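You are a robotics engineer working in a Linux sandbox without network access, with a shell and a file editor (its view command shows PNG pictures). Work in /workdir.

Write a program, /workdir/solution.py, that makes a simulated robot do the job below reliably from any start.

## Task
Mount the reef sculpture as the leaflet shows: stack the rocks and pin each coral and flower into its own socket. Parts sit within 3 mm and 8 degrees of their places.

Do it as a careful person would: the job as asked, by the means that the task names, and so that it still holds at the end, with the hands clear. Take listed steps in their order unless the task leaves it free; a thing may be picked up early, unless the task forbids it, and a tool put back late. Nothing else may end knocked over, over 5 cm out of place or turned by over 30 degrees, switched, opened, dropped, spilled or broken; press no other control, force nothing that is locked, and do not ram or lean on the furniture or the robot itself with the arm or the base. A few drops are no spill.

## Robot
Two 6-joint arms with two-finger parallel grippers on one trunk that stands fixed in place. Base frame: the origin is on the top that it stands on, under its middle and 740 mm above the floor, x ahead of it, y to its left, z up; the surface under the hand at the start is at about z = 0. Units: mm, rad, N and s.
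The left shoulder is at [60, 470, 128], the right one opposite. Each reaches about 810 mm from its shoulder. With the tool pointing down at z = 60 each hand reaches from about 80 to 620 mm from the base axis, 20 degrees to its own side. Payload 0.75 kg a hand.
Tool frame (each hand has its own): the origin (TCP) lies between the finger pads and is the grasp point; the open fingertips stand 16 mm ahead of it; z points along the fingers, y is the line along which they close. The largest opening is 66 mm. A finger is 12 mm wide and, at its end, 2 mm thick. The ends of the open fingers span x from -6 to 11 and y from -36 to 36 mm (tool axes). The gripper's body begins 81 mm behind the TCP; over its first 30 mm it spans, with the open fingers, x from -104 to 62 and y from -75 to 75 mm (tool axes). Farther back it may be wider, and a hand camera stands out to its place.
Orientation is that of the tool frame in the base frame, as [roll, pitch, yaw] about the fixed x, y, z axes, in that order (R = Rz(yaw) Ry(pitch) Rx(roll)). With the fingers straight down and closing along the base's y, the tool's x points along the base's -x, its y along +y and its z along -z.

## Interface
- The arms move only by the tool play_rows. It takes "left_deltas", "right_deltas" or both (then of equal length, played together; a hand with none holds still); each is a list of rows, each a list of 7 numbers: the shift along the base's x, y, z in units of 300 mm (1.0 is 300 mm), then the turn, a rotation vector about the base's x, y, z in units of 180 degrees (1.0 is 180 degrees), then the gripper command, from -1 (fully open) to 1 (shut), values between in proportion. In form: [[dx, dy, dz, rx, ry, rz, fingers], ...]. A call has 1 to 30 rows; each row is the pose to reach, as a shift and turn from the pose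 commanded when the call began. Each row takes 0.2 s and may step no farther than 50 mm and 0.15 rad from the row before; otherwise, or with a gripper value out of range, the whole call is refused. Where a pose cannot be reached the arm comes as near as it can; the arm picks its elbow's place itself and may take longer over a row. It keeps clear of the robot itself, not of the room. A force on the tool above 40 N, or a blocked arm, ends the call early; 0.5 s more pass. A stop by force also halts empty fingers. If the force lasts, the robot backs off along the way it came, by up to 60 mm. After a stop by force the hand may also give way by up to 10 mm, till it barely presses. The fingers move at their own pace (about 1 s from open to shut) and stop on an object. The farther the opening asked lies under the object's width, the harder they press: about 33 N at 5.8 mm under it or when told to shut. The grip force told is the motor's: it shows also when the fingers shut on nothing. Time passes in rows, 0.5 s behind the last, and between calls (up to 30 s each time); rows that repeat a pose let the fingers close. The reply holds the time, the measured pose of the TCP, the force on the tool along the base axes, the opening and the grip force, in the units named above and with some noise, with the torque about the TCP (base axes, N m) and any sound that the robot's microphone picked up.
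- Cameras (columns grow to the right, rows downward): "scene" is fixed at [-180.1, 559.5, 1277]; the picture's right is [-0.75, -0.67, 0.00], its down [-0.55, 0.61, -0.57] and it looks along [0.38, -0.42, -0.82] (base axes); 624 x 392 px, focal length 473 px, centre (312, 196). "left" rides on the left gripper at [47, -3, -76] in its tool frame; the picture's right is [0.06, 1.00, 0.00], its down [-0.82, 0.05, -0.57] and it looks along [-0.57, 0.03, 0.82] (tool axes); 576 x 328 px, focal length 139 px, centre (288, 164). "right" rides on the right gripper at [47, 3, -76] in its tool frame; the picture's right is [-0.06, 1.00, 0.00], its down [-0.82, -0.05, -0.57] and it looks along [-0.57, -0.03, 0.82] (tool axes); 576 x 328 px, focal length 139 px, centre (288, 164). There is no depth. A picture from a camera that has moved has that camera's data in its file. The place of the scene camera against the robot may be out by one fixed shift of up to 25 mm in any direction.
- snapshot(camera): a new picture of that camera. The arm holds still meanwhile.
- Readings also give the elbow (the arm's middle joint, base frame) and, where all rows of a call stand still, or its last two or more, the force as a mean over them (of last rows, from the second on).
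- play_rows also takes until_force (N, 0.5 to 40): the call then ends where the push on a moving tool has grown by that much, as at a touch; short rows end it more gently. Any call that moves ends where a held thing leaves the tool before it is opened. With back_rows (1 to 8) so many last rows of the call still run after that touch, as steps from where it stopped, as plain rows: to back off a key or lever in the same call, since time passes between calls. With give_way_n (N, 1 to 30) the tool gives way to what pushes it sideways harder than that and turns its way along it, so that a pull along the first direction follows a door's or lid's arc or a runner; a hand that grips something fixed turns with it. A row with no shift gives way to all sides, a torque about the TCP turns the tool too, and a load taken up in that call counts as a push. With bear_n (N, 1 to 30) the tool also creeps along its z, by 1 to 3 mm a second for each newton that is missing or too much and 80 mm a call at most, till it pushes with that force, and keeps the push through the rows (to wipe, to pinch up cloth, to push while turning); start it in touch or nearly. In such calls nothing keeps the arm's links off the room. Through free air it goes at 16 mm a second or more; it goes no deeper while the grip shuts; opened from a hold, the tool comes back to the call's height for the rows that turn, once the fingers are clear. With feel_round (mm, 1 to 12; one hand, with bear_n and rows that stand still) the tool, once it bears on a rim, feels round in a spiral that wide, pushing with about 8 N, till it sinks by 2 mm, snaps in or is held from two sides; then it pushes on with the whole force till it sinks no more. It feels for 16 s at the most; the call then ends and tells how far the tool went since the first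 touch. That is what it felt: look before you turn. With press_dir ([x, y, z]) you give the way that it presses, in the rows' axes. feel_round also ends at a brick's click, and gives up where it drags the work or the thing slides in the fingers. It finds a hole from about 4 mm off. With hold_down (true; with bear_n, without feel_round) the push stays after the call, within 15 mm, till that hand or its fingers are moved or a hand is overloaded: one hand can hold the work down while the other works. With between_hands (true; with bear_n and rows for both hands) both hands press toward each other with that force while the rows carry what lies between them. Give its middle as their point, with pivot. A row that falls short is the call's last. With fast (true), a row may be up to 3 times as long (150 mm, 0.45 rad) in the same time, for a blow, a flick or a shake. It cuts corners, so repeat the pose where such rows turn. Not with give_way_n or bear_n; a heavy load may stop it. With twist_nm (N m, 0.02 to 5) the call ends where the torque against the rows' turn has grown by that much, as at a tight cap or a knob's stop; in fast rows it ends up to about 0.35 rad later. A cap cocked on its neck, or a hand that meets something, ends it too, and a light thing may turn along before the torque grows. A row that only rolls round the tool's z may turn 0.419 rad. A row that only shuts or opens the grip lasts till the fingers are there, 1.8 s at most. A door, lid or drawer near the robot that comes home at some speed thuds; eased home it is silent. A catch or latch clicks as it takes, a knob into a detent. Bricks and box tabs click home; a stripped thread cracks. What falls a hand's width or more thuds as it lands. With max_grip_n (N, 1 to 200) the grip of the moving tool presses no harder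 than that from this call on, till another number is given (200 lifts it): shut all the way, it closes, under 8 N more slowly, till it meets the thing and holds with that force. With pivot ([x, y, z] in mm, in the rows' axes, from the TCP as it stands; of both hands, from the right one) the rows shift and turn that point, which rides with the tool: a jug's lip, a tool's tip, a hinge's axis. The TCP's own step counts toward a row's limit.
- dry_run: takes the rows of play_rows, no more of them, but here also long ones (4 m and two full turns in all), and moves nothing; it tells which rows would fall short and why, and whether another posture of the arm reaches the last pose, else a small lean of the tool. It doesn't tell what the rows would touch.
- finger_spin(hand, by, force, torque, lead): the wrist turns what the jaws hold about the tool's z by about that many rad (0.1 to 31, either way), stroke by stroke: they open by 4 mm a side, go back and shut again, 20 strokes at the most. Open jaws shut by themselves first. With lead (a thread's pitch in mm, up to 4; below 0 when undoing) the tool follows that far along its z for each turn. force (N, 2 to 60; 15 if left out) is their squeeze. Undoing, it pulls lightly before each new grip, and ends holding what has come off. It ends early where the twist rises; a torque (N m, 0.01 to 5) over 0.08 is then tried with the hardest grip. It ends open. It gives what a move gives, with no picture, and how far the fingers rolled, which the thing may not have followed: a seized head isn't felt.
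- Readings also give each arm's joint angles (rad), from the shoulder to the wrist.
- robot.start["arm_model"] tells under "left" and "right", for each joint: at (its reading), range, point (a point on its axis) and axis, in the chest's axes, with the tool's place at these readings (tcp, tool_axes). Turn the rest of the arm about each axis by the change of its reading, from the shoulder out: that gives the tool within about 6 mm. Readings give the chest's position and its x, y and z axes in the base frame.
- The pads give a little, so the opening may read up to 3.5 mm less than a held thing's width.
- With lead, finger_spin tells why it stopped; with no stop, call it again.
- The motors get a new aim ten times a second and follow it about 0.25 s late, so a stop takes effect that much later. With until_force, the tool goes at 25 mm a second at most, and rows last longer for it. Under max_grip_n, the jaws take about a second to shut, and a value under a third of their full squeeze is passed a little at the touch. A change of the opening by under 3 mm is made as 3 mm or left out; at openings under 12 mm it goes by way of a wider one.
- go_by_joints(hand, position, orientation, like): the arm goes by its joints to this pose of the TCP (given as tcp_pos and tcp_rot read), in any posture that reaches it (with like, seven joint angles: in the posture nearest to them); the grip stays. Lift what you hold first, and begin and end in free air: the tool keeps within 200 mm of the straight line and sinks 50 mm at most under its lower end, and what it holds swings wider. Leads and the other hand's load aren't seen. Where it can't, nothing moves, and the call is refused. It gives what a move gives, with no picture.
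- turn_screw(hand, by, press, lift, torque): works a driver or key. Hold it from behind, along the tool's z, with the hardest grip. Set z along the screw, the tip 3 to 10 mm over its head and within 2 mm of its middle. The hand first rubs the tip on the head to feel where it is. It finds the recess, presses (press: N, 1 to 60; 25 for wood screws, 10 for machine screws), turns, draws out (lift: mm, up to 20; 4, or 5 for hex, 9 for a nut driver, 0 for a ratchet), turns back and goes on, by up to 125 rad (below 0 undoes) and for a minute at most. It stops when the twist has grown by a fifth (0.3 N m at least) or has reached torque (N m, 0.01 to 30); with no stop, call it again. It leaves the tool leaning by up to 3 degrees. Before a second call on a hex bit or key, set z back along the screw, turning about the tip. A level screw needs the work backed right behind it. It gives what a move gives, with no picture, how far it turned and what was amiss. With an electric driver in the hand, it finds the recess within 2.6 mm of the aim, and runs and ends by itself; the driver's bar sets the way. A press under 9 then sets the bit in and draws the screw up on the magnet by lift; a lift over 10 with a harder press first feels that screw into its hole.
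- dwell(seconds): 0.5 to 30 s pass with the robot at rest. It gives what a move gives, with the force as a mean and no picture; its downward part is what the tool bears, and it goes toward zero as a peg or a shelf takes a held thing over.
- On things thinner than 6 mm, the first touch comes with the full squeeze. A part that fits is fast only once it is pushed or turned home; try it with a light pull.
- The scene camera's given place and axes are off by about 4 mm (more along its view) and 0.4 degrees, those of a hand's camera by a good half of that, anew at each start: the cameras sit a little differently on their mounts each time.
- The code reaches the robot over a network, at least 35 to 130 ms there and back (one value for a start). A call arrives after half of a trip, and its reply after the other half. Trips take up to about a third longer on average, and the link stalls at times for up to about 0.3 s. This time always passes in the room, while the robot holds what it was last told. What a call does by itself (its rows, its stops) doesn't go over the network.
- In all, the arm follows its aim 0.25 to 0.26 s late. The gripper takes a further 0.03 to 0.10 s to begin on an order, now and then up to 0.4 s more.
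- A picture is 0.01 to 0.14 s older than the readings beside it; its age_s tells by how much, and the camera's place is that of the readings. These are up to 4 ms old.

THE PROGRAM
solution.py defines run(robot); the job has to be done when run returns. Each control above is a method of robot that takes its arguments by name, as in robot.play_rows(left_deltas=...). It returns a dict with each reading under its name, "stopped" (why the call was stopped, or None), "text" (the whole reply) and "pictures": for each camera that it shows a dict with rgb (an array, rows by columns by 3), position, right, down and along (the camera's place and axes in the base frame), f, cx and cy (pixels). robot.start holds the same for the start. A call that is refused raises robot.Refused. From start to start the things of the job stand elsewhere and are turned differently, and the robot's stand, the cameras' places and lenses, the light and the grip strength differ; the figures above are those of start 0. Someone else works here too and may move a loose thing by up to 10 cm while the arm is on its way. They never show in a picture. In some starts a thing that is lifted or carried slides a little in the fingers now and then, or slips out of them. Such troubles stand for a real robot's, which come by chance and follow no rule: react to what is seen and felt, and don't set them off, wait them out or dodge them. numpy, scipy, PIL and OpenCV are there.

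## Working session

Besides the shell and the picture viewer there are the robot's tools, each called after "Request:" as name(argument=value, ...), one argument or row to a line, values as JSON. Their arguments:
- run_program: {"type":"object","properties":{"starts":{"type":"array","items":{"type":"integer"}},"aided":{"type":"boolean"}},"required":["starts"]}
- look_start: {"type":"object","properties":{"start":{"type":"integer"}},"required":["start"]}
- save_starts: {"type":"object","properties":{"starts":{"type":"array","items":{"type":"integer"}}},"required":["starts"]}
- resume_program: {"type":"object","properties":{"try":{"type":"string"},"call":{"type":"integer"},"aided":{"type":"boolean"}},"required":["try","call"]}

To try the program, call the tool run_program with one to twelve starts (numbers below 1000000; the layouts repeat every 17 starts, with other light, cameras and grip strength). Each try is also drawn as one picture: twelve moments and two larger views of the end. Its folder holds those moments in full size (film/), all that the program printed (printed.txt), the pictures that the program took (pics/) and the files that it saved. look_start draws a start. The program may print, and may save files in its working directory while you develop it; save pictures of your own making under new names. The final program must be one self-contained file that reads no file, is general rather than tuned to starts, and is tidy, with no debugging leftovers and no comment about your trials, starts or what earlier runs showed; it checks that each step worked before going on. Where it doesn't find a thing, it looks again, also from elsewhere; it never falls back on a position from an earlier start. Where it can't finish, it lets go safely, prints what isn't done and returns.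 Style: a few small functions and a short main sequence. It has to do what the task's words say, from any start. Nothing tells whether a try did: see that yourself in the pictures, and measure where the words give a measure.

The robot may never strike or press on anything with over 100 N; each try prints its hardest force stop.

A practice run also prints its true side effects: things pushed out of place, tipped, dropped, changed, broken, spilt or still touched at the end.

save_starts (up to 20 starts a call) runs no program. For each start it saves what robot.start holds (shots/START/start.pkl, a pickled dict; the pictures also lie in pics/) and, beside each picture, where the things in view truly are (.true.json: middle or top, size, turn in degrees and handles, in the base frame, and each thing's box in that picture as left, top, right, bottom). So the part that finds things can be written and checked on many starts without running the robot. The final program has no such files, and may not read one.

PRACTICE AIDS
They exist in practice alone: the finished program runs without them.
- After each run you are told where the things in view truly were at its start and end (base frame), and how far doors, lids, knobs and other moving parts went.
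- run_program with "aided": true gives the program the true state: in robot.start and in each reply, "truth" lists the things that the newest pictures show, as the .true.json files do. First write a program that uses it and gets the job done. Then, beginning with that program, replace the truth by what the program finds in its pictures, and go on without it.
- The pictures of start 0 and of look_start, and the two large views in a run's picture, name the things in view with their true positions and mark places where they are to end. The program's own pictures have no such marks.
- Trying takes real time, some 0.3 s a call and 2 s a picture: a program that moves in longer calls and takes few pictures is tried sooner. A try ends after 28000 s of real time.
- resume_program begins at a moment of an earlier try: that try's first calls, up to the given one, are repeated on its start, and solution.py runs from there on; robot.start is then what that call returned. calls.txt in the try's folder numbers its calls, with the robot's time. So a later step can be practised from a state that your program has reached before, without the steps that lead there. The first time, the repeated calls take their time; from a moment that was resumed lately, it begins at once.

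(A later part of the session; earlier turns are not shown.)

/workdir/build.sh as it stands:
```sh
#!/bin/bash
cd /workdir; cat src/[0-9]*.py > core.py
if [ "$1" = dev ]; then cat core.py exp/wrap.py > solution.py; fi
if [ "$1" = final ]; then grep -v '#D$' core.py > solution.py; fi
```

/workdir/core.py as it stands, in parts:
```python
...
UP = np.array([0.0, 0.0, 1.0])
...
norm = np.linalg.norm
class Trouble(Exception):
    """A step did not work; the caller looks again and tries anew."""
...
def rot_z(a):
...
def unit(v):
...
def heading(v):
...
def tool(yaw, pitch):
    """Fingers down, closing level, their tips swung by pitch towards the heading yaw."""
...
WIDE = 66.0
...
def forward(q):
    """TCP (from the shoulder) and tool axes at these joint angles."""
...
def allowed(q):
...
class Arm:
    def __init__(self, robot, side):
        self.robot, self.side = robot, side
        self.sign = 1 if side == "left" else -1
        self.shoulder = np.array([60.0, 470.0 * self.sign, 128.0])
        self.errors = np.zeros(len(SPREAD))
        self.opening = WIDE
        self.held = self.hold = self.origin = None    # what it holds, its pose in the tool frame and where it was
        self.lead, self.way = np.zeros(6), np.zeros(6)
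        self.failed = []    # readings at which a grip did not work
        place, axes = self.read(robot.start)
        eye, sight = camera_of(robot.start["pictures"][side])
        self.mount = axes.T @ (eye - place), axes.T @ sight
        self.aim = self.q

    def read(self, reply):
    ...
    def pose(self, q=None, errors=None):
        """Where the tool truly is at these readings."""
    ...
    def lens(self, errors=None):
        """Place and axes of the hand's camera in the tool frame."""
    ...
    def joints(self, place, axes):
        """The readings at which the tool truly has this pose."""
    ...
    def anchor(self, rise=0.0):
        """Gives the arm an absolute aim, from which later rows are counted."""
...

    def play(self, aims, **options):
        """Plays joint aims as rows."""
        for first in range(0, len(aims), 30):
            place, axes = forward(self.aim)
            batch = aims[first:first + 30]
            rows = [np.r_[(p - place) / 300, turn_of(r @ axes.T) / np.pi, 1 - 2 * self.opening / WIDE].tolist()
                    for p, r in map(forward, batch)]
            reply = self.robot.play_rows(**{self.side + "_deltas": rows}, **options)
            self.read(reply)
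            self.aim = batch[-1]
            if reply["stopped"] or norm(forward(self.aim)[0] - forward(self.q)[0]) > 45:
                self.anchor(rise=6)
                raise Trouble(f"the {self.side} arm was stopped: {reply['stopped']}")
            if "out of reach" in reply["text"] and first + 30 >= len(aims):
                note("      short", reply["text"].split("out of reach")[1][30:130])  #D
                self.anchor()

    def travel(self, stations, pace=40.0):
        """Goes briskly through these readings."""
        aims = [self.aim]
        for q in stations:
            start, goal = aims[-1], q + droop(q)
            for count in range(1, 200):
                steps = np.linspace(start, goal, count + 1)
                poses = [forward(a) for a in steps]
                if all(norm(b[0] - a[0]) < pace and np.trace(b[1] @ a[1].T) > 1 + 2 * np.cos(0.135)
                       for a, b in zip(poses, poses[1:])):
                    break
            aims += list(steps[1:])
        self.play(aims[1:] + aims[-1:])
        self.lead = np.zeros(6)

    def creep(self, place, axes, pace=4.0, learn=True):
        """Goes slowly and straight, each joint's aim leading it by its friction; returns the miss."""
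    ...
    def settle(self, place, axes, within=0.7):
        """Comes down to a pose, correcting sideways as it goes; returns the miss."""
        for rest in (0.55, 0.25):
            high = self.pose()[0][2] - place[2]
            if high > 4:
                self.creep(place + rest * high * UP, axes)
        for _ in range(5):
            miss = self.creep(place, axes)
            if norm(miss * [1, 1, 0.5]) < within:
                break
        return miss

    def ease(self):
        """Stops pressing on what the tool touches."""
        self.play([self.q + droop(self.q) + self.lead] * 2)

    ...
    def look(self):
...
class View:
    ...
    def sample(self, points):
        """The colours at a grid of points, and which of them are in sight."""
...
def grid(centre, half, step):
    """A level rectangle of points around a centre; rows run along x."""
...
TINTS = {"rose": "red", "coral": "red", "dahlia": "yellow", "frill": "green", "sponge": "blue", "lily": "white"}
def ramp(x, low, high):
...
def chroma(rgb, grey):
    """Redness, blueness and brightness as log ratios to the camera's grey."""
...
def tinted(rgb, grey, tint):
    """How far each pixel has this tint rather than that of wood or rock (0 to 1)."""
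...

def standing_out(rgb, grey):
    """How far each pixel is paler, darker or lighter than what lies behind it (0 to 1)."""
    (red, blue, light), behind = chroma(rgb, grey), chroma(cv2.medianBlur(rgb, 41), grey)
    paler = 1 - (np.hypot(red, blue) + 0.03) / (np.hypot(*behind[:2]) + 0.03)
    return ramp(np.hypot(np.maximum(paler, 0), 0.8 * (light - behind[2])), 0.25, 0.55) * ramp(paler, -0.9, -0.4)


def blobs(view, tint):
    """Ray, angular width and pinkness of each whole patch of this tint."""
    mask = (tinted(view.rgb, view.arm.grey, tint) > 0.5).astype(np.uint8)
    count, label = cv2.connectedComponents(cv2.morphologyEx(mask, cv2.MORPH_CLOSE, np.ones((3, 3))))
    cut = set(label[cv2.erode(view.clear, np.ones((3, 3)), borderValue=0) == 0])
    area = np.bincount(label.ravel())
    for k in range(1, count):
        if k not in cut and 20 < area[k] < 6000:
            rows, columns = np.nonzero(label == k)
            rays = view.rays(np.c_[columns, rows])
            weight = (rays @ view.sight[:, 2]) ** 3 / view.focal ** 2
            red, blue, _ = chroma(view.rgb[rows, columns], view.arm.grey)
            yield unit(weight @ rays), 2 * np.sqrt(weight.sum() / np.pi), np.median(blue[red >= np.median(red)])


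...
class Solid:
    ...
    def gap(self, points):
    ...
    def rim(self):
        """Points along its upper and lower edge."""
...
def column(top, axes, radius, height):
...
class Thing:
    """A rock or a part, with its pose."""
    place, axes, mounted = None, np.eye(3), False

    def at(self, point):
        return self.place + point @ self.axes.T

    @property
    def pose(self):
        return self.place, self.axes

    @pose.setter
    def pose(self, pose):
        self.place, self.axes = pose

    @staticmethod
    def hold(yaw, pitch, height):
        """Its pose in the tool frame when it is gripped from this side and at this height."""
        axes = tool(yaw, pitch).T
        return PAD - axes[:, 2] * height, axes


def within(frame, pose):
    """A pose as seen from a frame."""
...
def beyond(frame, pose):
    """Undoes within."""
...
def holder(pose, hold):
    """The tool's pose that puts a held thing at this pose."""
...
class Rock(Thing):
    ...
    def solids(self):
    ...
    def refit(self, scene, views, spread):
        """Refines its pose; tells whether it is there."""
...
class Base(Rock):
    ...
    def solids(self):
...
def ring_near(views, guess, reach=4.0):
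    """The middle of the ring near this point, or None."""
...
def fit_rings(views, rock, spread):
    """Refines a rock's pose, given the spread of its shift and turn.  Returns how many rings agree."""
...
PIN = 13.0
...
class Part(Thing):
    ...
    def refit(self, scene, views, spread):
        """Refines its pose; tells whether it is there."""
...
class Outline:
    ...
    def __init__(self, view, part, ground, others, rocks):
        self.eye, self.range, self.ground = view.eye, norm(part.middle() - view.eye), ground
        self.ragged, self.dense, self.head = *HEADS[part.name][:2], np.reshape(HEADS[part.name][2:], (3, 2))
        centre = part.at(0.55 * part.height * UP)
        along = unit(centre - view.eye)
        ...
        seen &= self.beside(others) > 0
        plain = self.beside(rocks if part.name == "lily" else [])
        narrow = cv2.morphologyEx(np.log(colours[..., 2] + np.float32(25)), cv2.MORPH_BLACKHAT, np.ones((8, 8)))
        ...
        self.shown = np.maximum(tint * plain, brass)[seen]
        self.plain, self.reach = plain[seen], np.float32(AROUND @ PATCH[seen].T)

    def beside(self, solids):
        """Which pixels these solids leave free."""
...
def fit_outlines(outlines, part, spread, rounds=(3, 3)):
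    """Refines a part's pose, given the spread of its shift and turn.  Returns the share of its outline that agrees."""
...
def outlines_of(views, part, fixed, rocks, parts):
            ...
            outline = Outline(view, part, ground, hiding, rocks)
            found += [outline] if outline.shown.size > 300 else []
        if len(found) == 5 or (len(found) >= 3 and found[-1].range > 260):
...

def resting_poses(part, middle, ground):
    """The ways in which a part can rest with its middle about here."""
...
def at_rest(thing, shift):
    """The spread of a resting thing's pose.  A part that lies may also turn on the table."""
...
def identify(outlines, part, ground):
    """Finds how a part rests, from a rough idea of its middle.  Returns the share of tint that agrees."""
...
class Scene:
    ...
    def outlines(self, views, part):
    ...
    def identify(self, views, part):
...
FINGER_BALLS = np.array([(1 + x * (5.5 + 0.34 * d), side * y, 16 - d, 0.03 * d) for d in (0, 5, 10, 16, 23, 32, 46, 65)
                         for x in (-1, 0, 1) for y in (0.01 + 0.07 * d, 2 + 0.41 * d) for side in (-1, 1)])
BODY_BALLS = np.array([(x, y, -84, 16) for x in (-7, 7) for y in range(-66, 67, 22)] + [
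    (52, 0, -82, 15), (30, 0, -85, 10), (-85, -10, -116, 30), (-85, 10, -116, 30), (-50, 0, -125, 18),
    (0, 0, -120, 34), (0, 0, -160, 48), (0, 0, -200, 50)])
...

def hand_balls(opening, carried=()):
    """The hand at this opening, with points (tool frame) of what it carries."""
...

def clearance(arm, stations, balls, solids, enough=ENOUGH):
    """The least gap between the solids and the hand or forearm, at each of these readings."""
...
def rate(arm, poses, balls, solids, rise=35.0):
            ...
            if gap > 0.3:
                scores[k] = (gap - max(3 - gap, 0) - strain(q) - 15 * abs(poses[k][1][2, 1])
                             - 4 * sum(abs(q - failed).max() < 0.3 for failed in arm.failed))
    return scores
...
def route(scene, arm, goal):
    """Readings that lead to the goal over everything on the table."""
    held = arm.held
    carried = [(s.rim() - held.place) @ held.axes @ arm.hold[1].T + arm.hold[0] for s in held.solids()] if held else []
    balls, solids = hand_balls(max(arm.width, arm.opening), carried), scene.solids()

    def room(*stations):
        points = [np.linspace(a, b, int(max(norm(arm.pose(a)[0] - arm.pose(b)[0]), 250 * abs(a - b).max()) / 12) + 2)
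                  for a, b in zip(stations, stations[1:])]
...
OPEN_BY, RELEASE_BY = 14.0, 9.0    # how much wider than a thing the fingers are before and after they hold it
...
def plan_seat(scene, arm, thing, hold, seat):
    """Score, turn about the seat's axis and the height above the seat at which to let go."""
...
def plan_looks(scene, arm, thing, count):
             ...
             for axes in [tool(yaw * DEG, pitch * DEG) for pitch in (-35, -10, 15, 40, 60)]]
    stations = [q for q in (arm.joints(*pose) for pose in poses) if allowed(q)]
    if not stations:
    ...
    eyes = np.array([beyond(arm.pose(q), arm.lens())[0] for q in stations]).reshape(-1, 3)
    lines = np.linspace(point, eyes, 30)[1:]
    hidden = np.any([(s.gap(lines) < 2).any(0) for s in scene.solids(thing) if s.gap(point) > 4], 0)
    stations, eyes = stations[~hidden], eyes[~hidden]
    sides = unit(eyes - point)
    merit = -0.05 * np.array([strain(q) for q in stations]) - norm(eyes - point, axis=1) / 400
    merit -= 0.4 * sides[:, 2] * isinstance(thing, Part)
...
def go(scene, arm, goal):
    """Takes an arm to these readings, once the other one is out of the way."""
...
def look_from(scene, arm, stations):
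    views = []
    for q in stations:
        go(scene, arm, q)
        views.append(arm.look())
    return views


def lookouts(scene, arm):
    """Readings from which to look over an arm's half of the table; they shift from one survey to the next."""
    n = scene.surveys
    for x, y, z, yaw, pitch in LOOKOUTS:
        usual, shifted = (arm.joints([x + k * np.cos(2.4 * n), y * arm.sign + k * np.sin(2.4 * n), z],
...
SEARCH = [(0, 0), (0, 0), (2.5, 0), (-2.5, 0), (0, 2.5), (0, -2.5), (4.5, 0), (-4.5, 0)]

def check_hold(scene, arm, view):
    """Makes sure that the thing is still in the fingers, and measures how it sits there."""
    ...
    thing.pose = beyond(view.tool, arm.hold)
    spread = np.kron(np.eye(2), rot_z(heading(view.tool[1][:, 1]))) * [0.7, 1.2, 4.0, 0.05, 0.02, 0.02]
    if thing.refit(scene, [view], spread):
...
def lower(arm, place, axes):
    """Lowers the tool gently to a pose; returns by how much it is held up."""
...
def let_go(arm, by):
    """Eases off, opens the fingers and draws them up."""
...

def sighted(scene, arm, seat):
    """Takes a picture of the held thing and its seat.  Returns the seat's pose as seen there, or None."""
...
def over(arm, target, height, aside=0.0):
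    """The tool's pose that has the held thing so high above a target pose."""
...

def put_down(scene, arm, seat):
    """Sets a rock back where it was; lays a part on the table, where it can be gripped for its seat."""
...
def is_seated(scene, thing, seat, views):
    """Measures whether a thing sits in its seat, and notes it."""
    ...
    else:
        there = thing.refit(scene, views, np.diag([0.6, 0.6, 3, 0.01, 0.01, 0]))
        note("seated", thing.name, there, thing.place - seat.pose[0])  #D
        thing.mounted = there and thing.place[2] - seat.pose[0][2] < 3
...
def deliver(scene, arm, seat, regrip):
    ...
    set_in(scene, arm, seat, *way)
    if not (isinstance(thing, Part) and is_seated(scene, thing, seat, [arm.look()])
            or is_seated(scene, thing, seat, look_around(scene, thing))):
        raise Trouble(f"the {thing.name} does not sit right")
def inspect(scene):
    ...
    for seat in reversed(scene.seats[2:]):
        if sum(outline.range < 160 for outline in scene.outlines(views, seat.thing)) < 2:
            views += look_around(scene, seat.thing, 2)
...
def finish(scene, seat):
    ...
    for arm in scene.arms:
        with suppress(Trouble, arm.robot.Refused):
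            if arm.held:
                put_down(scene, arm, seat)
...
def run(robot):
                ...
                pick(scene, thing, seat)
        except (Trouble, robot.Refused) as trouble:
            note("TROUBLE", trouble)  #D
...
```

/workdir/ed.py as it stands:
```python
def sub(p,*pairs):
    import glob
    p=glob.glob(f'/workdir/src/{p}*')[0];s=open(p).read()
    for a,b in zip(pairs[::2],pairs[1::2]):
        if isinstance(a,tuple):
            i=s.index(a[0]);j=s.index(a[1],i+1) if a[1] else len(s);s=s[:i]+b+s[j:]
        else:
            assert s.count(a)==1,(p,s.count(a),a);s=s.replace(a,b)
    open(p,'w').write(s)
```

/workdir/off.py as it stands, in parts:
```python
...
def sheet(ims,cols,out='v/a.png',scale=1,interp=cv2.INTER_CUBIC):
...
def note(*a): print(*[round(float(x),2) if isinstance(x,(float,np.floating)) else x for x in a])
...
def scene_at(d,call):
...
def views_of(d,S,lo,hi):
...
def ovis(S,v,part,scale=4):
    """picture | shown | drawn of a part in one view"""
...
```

```bash
cd /workdir && export OMP_NUM_THREADS=1 OPENBLAS_NUM_THREADS=1 && python - <<'EOF'
from ed import sub
sub('10',('            reply = self.robot.play_rows(','    def travel('),'''            try:
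                reply = self.robot.play_rows(**{self.side + "_deltas": rows}, **options)
            except self.robot.Refused as refusal:
                self.anchor()
                raise Trouble(str(refusal)) from refusal
            self.read(reply)
            self.aim = batch[-1]
            if reply["stopped"] or norm(forward(self.aim)[0] - forward(self.q)[0]) > 45:
                self.anchor(rise=6)
                raise Trouble(f"the {self.side} arm was stopped: {reply['stopped']}")
            if "out of reach" in reply["text"]:
                note("      short", reply["text"].split("out of reach")[1][30:130])  #D
                self.anchor()
                if abs(aims[-1] - self.q).max() > 0.08:
                    self.failed.append(aims[-1])
                    raise Trouble(f"the {self.side} arm cannot take that posture")
                return

''','self.failed = []    # readings at which a grip did not work','self.failed = []    # readings that could not be reached, or at which a grip did not work',
'def play(self, aims, **options):','def play(self, aims):',', **options)\n',')\n',
('        for _ in range(5):\n            miss = self.creep','    def ease('),'''        lead = self.lead.copy()
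        for _ in range(5):
            high, miss = self.pose()[0][2] - place[2], self.creep(place, axes)
            if miss[2] > max(2.0, high - 0.5):
                self.lead = lead
                break
            if norm(miss * [1, 1, 0.5]) < within:
                break
        return miss

''','correcting sideways as it goes; returns the miss.','correcting sideways as it goes, unless something holds it up; returns the miss.',
'''    def ease(self):''','''    def has_failed(self, q):
        return sum(abs(q - failed).max() < 0.3 for failed in self.failed)

    def ease(self):''')
sub('60','''- 15 * abs(poses[k][1][2, 1])
                             - 4 * sum(abs(q - failed).max() < 0.3 for failed in arm.failed))''','''- 15 * abs(poses[k][1][2, 1]) - 4 * arm.has_failed(q)''',
'scores[k] = (gap - max','scores[k] = gap - max',
('def hand_balls(','def clearance('),'''def hand_balls(opening):
    return np.vstack([FINGER_BALLS + np.sign(FINGER_BALLS) * [0, opening / 2, 0, 0], BODY_BALLS])


def balls_of(arm):
    """The hand as it is, with what it carries."""
    balls = hand_balls(max(arm.width, arm.opening))
    for solid in arm.held.moved(arm.hold).solids() if arm.held else []:
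        balls = np.vstack([balls, np.pad(solid.rim(), [(0, 0), (0, 1)])])
    return balls


def hidden(solids, point, eyes, margin):
    """Whether the solids that do not bear a point hide it from each of these eyes."""
    lines = np.linspace(point, eyes, 50)[1:]
    return np.any([(solid.gap(lines) < margin).any(0) for solid in solids if solid.gap(point) > margin + 1], 0)


''',
('    held = arm.held\n    carried','\n    def room('),'    balls, solids = balls_of(arm), scene.solids()\n',
'''    lines = np.linspace(point, eyes, 30)[1:]
    hidden = np.any([(s.gap(lines) < 2).any(0) for s in scene.solids(thing) if s.gap(point) > 4], 0)
    stations, eyes = stations[~hidden], eyes[~hidden]
''','''    plain = ~hidden(scene.solids(thing), point, eyes, 2)
    stations, eyes = stations[plain], eyes[plain]
''','for pose in poses) if allowed(q)]','for pose in poses) if allowed(q) and not arm.has_failed(q)]',
'- 0.05 * np.array' if 0 else 'merit = -0.05 * np.array','merit = -0.07 * np.array')
sub('32','''    @staticmethod
    def hold(''','''    def moved(self, pose):
        other = copy(self)
        other.pose = pose
        return other

    @staticmethod
    def hold(''')
sub('30',('def standing_out(','def blobs('),'''def standing_out(rgb, grey):
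    """How far each pixel is paler, lighter or far darker than what lies behind it (0 to 1)."""
    (red, blue, light), behind = chroma(rgb, grey), chroma(cv2.medianBlur(rgb, 41), grey)
    paler = 1 - (np.hypot(red, blue) + 0.03) / (np.hypot(*behind[:2]) + 0.03)
    shade = np.maximum(ramp(light - behind[2], 0.2, 0.5), ramp(behind[2] - light, 0.6, 0.95))
    return np.maximum(ramp(paler, 0.22, 0.5), shade) * ramp(paler, -0.9, -0.4)


def brassy(rgb, grey):
    """How far each pixel belongs to something narrow and brass-coloured (0 to 1)."""
    narrow = cv2.morphologyEx(np.log(rgb[..., 2] + np.float32(25)), cv2.MORPH_BLACKHAT, np.ones((8, 8)))
    red, blue, _ = chroma(rgb, grey)
    return ramp(narrow, 0.1, 0.4) * ramp(-blue, 0.15, 0.4) * ramp(red, -0.05, 0.05) * ramp(red, 0.75, 0.55)


''')
sub('40',('        plain = self.beside(rocks','        self.plain, self.reach'),'''        if part.name == "lily":    # as pale as the rocks; there, and between the fingers, only its pin tells
            tint, plain = standing_out(colours, view.arm.grey), self.beside(rocks) * (view.arm.held is not part)
        else:
            tint, plain = tinted(colours, view.arm.grey, TINTS[part.name]), self.beside([])
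        self.shown = np.maximum(tint * plain, brassy(colours, view.arm.grey))[seen]
''')
EOF
./build.sh; cat > t15.py <<'EOF'
from off import *
import re
core.note=lambda *a:0
ims=[];E=[]
sets=[]
for d in ('014_start4','014_start7','014_start1'):
    k=int(re.search(r'\[(\d+) \d+s\] examined lily',open(f'runs/{d}/out.txt').read())[1]);S=scene_at(d,k-1);V=list(views_of(d,S,k-6,k+4).values());sets.append((S,V,d))
for S,V,d in sets:
    p=[p for p in S.parts if p.name=='lily'][0];a=S.identify(V[:3],p);pose=p.pose;out=[]
    for v in V:
        p.pose=pose;ag=fit_outlines(S.outlines([v],p),p,at_rest(p,3),(4,4));out.append((round(float(ag),2),np.round(p.place-pose[0],1)[:2].tolist()));ims.append(ovis(S,v,p,2.6))
    print(d,round(a,2),pose[0],out)
for d,c0,hi in (('014_start4',891,909),('014_start7',1006,1014),('014_start1',980,986)):
    S=scene_at(d,c0);arm=[a for a in S.arms if a.held][0];p=arm.held;V=list(views_of(d,S,c0,hi).values())[:4];h0=within(V[0].tool,(arm.origin[0]+35*UP,arm.origin[1]));out=[]
    for v in V:
        p.pose=beyond(v.tool,h0);R=rot_z(heading(v.tool[1][:, 1]));ag=fit_outlines(S.outlines([v],p),p,np.kron(np.eye(2),R)*[0.7, 1.2, 4.0, 0.05, 0.02, 0.02],(4,4))
        out.append((round(float(ag),2),np.round((p.place-beyond(v.tool,h0)[0])@R,1).tolist()));ims.append(ovis(S,v,p,2.6))
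    print(d,out);ims+=[np.zeros((9,9,3))]*(4-len(V))
sheet(ims,4)
EOF
python t15.py
```

```text
Traceback (most recent call last):
  File "/workdir/t15.py", line 11, in <module>
    p.pose=pose;ag=fit_outlines(S.outlines([v],p),p,at_rest(p,3),(4,4));out.append((round(float(ag),2),np.round(p.place-pose[0],1)[:2].tolist()));ims.append(ovis(S,v,p,2.6))
                   ~~~~~~~~~~~~^^^^^^^^^^^^^^^^^^^^^^^^^^^^^^^^^^^^^^^^
  File "/workdir/core.py", line 857, in fit_outlines
    trust = np.concatenate([np.full(len(o.shown), 1.0 / o.blur) for o in outlines])
ValueError: need at least one array to concatenate
```

View /workdir/v/a.png

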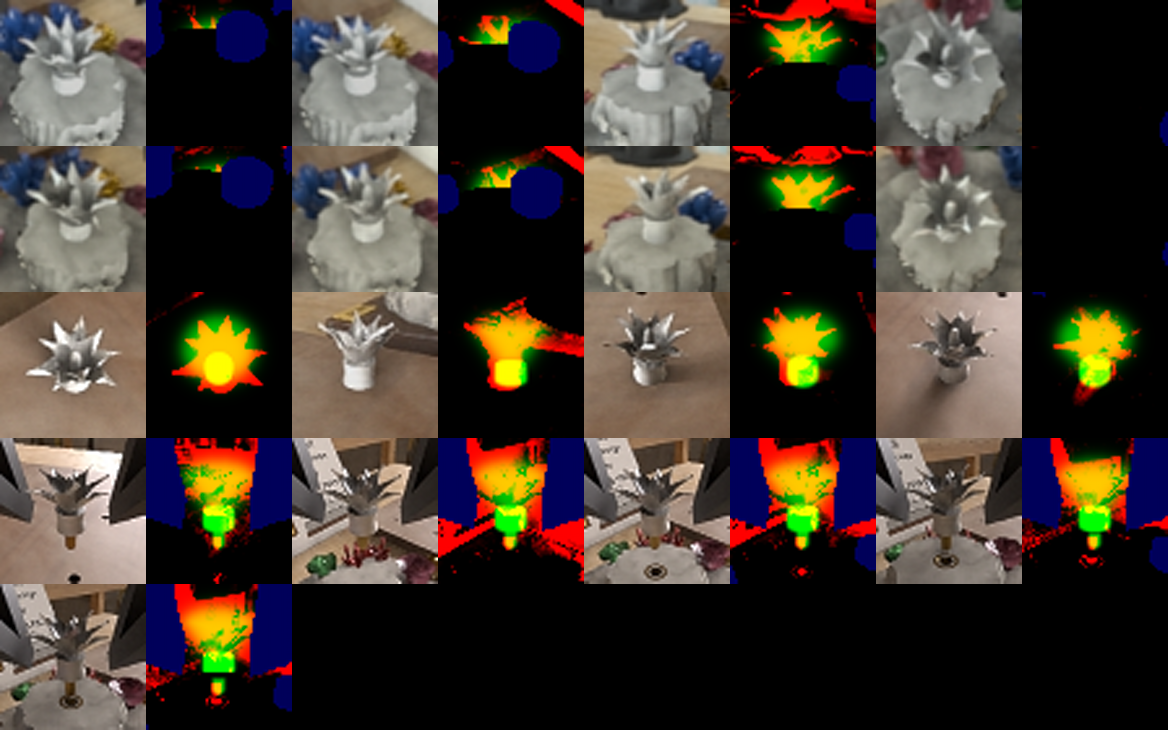

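```bash
cd /workdir && export OMP_NUM_THREADS=1 OPENBLAS_NUM_THREADS=1 && sed -i 's/k-6,k+4/k-5,k+4/' t15.py && python t15.py
```

```text
014_start4 0.77 [ 316.42 -163.45    6.74] [(0.77, [-0.4, 0.2]), (0.77, [0.2, -0.3]), (0.75, [-0.9, -0.4]), (0.66, [2.2, 0.3])]
014_start7 0.79 [ 394.08 -527.71   -0.34] [(0.78, [0.5, -0.0]), (0.81, [-0.4, -0.6]), (0.79, [0.1, 0.0]), (0.72, [0.4, -0.9])]
014_start1 0.62 [ 626.47 -535.14   -0.14] [(0.8, [0.3, 0.4]), (0.35, [-0.3, -2.3]), (0.79, [0.4, -0.6]), (0.8, [0.2, 0.1])]
014_start4 [(0.85, [0.0, -1.1, 2.0]), (0.27, [-0.1, -0.2, 2.2]), (0.3, [0.1, -1.1, 2.1]), (0.22, [0.2, -0.2, 1.9])]
014_start7 [(0.17, [1.0, -0.4, -2.2]), (0.06, [-0.1, 0.2, -2.6]), (0.4, [-0.2, -0.7, -2.4])]
014_start1 [(0.71, [0.7, -1.2, -2.2]), (0.07, [-0.2, -0.1, -1.8]), (0.02, [-0.3, -0.0, -0.3])]
```

View /workdir/v/a.png

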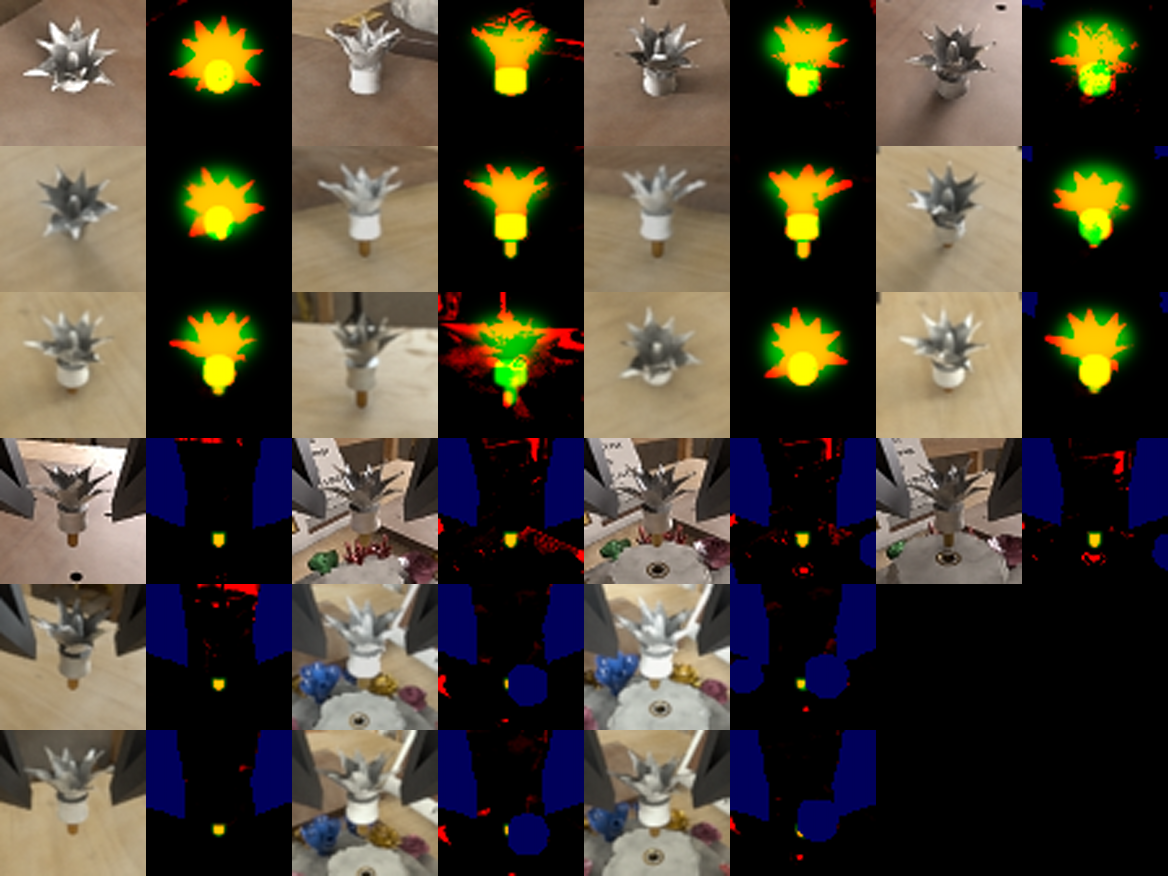

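```bash
cd /workdir && export OMP_NUM_THREADS=1 OPENBLAS_NUM_THREADS=1 && python - <<'EOF'
from ed import sub
sub('40','''        if part.name == "lily":    # as pale as the rocks; there, and between the fingers, only its pin tells
            tint, plain = standing_out(colours, view.arm.grey), self.beside(rocks) * (view.arm.held is not part)
        else:
            tint, plain = tinted(colours, view.arm.grey, TINTS[part.name]), self.beside([])
''','''        tint, plain = tinted(colours, view.arm.grey, TINTS[part.name]), self.beside([])
        if part.name == "lily":    # as pale as the rocks; before them, and between the fingers, only its pin tells
            tint, plain = standing_out(colours, view.arm.grey), self.beside(rocks)
            if view.arm.held is part:
                seen, plain = seen & (self.beside([column(part.at(14 * UP), part.axes, 8, 18)]) == 0), 0 * plain
''','outline.shown.size > 300','outline.shown.size > 120',
'''def resting_poses(''','''def is_covered(views, socket):
    """Whether close pictures from the side show neither a socket's ring nor a pin that stands out of it."""
    bare = []
    for view in views:
        colours, seen = view.sample(grid(socket + 3 * UP, 18, 1.2))
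        if seen[8:-8, 8:-8].all() and norm(view.eye - socket) < 200 and unit(view.eye - socket)[2] < 0.8:
            brass = brassy(colours, view.arm.grey)[11:-11, 11:-11].mean()
            bare.append(brass > 0.15 or ring_near([view], socket) is not None)
            note("      covered", brass, bare[-1])  #D
    return sum(bare) < len(bare) / 2


def resting_poses(''')
sub('70','def check_hold(scene, arm, view):','def check_hold(scene, arm, view, shift=(0.7, 1.2, 4.0)):',
'* [0.7, 1.2, 4.0, 0.05, 0.02, 0.02]','* [*shift, 0.05, 0.02, 0.02]',
('def sighted(','def put_down('),'''def over(arm, target, height, step=(0, 0)):
    """The tool's pose that has the held thing so high above a target pose, and a step ahead and aside."""
    place, axes = holder((target[0] + height * UP, target[1]), arm.hold)
    return place + rot_z(heading(-axes[:, 0]))[:, :2] @ step, axes


def shows(scene, arm, q, point):
    """Whether the full hand's camera has a point in plain sight at these readings."""
    held = arm.held.moved(beyond(arm.pose(q), arm.hold))
    return not hidden(scene.solids() + held.solids(), point, beyond(arm.pose(q), arm.lens())[0], 6)


def sighted(scene, arm, seat):
    """Takes a picture of the held thing and its seat.  Returns the seat's pose as seen there, or None."""
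    view, rock = arm.look(), copy(seat.rock)
    check_hold(scene, arm, view)
    if isinstance(arm.held, Rock):
        rings = fit_rings([view], rock, np.diag([2, 2, 0.5, 0.002, 0.002, 0.01]))
        note("      seat", rings, rock.at(seat.point) - seat.pose[0])  #D
        return (rock.at(seat.point), rock.axes) if rings else None
    socket = seat.pose[0] + PIN * UP
    ring = ring_near([view], socket, 5.0) if shows(scene, arm, view.q, socket) else None
    note("      ring", shows(scene, arm, view.q, socket), None if ring is None else ring - socket)  #D
    return None if ring is None else (ring - PIN * UP, rock.axes)


def vantage(scene, arm, target):
    """Readings near a socket from which it shows past the held part, or None."""
    for step, height in product([(0, 0), (14, 0), (28, 0), (42, 0), (0, 28), (0, -28)], (34, 55)):
        q = arm.joints(*over(arm, target, PIN + height, step))
        if allowed(q) and clearance(arm, [q], balls_of(arm), scene.solids()) > 5 and shows(scene, arm, q, target[0] + PIN * UP):
            return q
    return None


def sight_seat(scene, arm, seat, turn):
    """Brings the held thing over its seat and returns the pose in which it belongs, as seen from there."""
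    def target():
        return beyond(seen or seat.pose, (0 * UP, rot_z(turn)))

    seen, entry = None, arm.held.entry
    above = arm.joints(*over(arm, target(), entry + 34))
    aside = vantage(scene, arm, target()) if isinstance(arm.held, Part) else None
    go(scene, arm, above if aside is None else aside)
    seen = sighted(scene, arm, seat)
    if abs(above - arm.q).max() > 0.04:
        go(scene, arm, above)
    if seen or scene.fresh:
        arm.settle(*over(arm, target(), entry + 16), 1.5)
    seen = sighted(scene, arm, seat) or seen
    if not (seen or scene.fresh):
        raise Trouble(f"the place of the {seat.name} is not where it was")
    return target()


def set_in(scene, arm, seat, turn, short):
    """Feels the held thing into its seat and lets go."""
    thing, target = arm.held, sight_seat(scene, arm, seat, turn)
    for step in SEARCH:
        high = thing.entry + 3 + arm.settle(*over(arm, target, thing.entry + 3, step))[2]
        note("      over", step, arm.pose()[0] - over(arm, target, 0, step)[0])  #D
        if high < thing.entry + 5:
            high = thing.entry - 7 + lower(arm, *over(arm, target, thing.entry - 7, step))
            note("      then", arm.pose()[0] - over(arm, target, 0, step)[0])  #D
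        if high < thing.entry - 4:
            high = short + lower(arm, *over(arm, target, short, step))
            note("      in", arm.pose()[0] - over(arm, target, short, step)[0])  #D
        if high < thing.entry - 6.5:
            thing.pose = target
            return let_go(arm, RELEASE_BY)
        arm.look()  #D
        hangs_lower = max(high - thing.entry, 0)
        arm.hold = arm.hold[0] - hangs_lower * arm.pose()[1][2], arm.hold[1]
        arm.creep(*over(arm, target, thing.entry + 9, step), learn=False)
        check_hold(scene, arm, arm.look(), (0.7, 2.0, 1.5))
    arm.creep(*over(arm, target, thing.entry + 25), learn=False)
    raise Trouble(f"the {thing.name} does not go in")


''','''    else:
        there = thing.refit(scene, views, np.diag([0.6''','''    elif thing.name == "lily":
        thing.mounted = is_covered(views, thing.at(PIN * UP))
    else:
        there = thing.refit(scene, views, np.diag([0.6''',
'''    views = []
    for arm in scene.arms:
        if not arm.held:
            arm.opening = WIDE
            views += look_from(scene, arm, list(lookouts(scene, arm)))
    scene.surveys += 1
''','''    views, scene.surveys = [], scene.surveys + 1
    for arm in scene.arms:
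        if not arm.held:
            arm.opening = WIDE
            views += look_from(scene, arm, list(lookouts(scene, arm)))
''','    n = scene.surveys\n','    n = scene.surveys - 1\n')
sub('90','''    if not (isinstance(thing, Part) and is_seated(scene, thing, seat, [arm.look()])
''','''    if not (isinstance(thing, Part) and thing.name != "lily" and is_seated(scene, thing, seat, [arm.look()])
''','except (Trouble, robot.Refused) as trouble:','except Trouble as trouble:','suppress(Trouble, arm.robot.Refused):\n            if','suppress(Trouble):\n            if','suppress(Trouble, arm.robot.Refused):\n            park','suppress(Trouble):\n            park',
'''        if sum(outline.range < 160 for outline in scene.outlines(views, seat.thing)) < 2:''','''        if sum(outline.range < 160 for outline in scene.outlines(views, seat.thing)) < 2 or seat.name == "lily":''')
EOF
./build.sh dev; python - <<'EOF'
from off import *
for d,c0,lo,hi in (('014_start7',1006,1026,1035),('014_start1',980,996,1005),('014_start4',891,892,909)):
    S=scene_at(d,c0);seat=[s for s in S.seats if s.name=='lily'][0];V=views_of(d,S,lo,hi)
    print(d,is_covered(V.values(),seat.pose[0]+PIN*UP))
core.note=lambda *a:0
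for d,c0,name in (('014_start1',254,'frill'),('014_start4',347,'sponge'),('014_start7',838,'sponge'),('014_start7',1006,'lily')):
    S=scene_at(d,c0);arm=[a for a in S.arms if a.held][0]
    for seat in [s for s in S.seats if s.name==name and not s.thing]:
        sc,way=plan_seat(S,arm,arm.held,arm.hold,seat)
        if way is None or sc==-np.inf: continue
        T=beyond(seat.pose,(0*UP,rot_z(way[0])));q=vantage(S,arm,T);print(d,seat.point,round(sc,1),None if q is None else arm.pose(q)[0]-over(arm,T,PIN)[0])
EOF
python t15.py | tail -3
```

```text
      covered 0.0 False
      covered 0.0 False
      covered 0.0 False
014_start7 True
      covered 0.0 False
      covered 0.0 False
      covered 0.0 False
014_start1 True
      covered 0.18 True
      covered 0.17 True
      covered 0.27 True
      covered 0.47 True
014_start4 False
014_start1 [-52.9  90.  -13. ] 3.4 [ 17.82 -21.6   55.  ]
014_start1 [ 85.6 -34.3 -13. ] 3.5 [-26.23   9.79  55.  ]
014_start1 [-43.8 -35.8 -13. ] 4.1 [18.38 21.12 55.  ]
014_start4 [-52.9 -90.  -13. ] 3.7 [-26.3   -9.61  34.  ]
014_start4 [ 52.9  90.  -13. ] 4.0 [ -4.84 -27.58  55.  ]
014_start4 [  0.   64.1 -13. ] 4.2 [ 14.02 -24.24  34.  ]
014_start7 [  0.   64.1 -13. ] 3.4 [  4.72 -27.6   34.  ]
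014_start7 [  0.   0. -13.] 7.2 [-0.  0. 34.]
014_start4 [(0.87, [0.0, -1.1, 2.0]), (0.79, [-0.1, -0.2, 2.2]), (0.82, [0.1, -1.1, 2.1]), (0.5, [0.2, -0.2, 1.9])]
014_start7 [(0.86, [1.0, -0.4, -2.2]), (0.88, [-0.1, 0.2, -2.6]), (0.81, [-0.2, -0.7, -2.4])]
014_start1 [(0.86, [0.7, -1.2, -2.2]), (0.83, [-0.2, -0.1, -1.8]), (0.57, [-0.3, -0.0, -0.3])]
```

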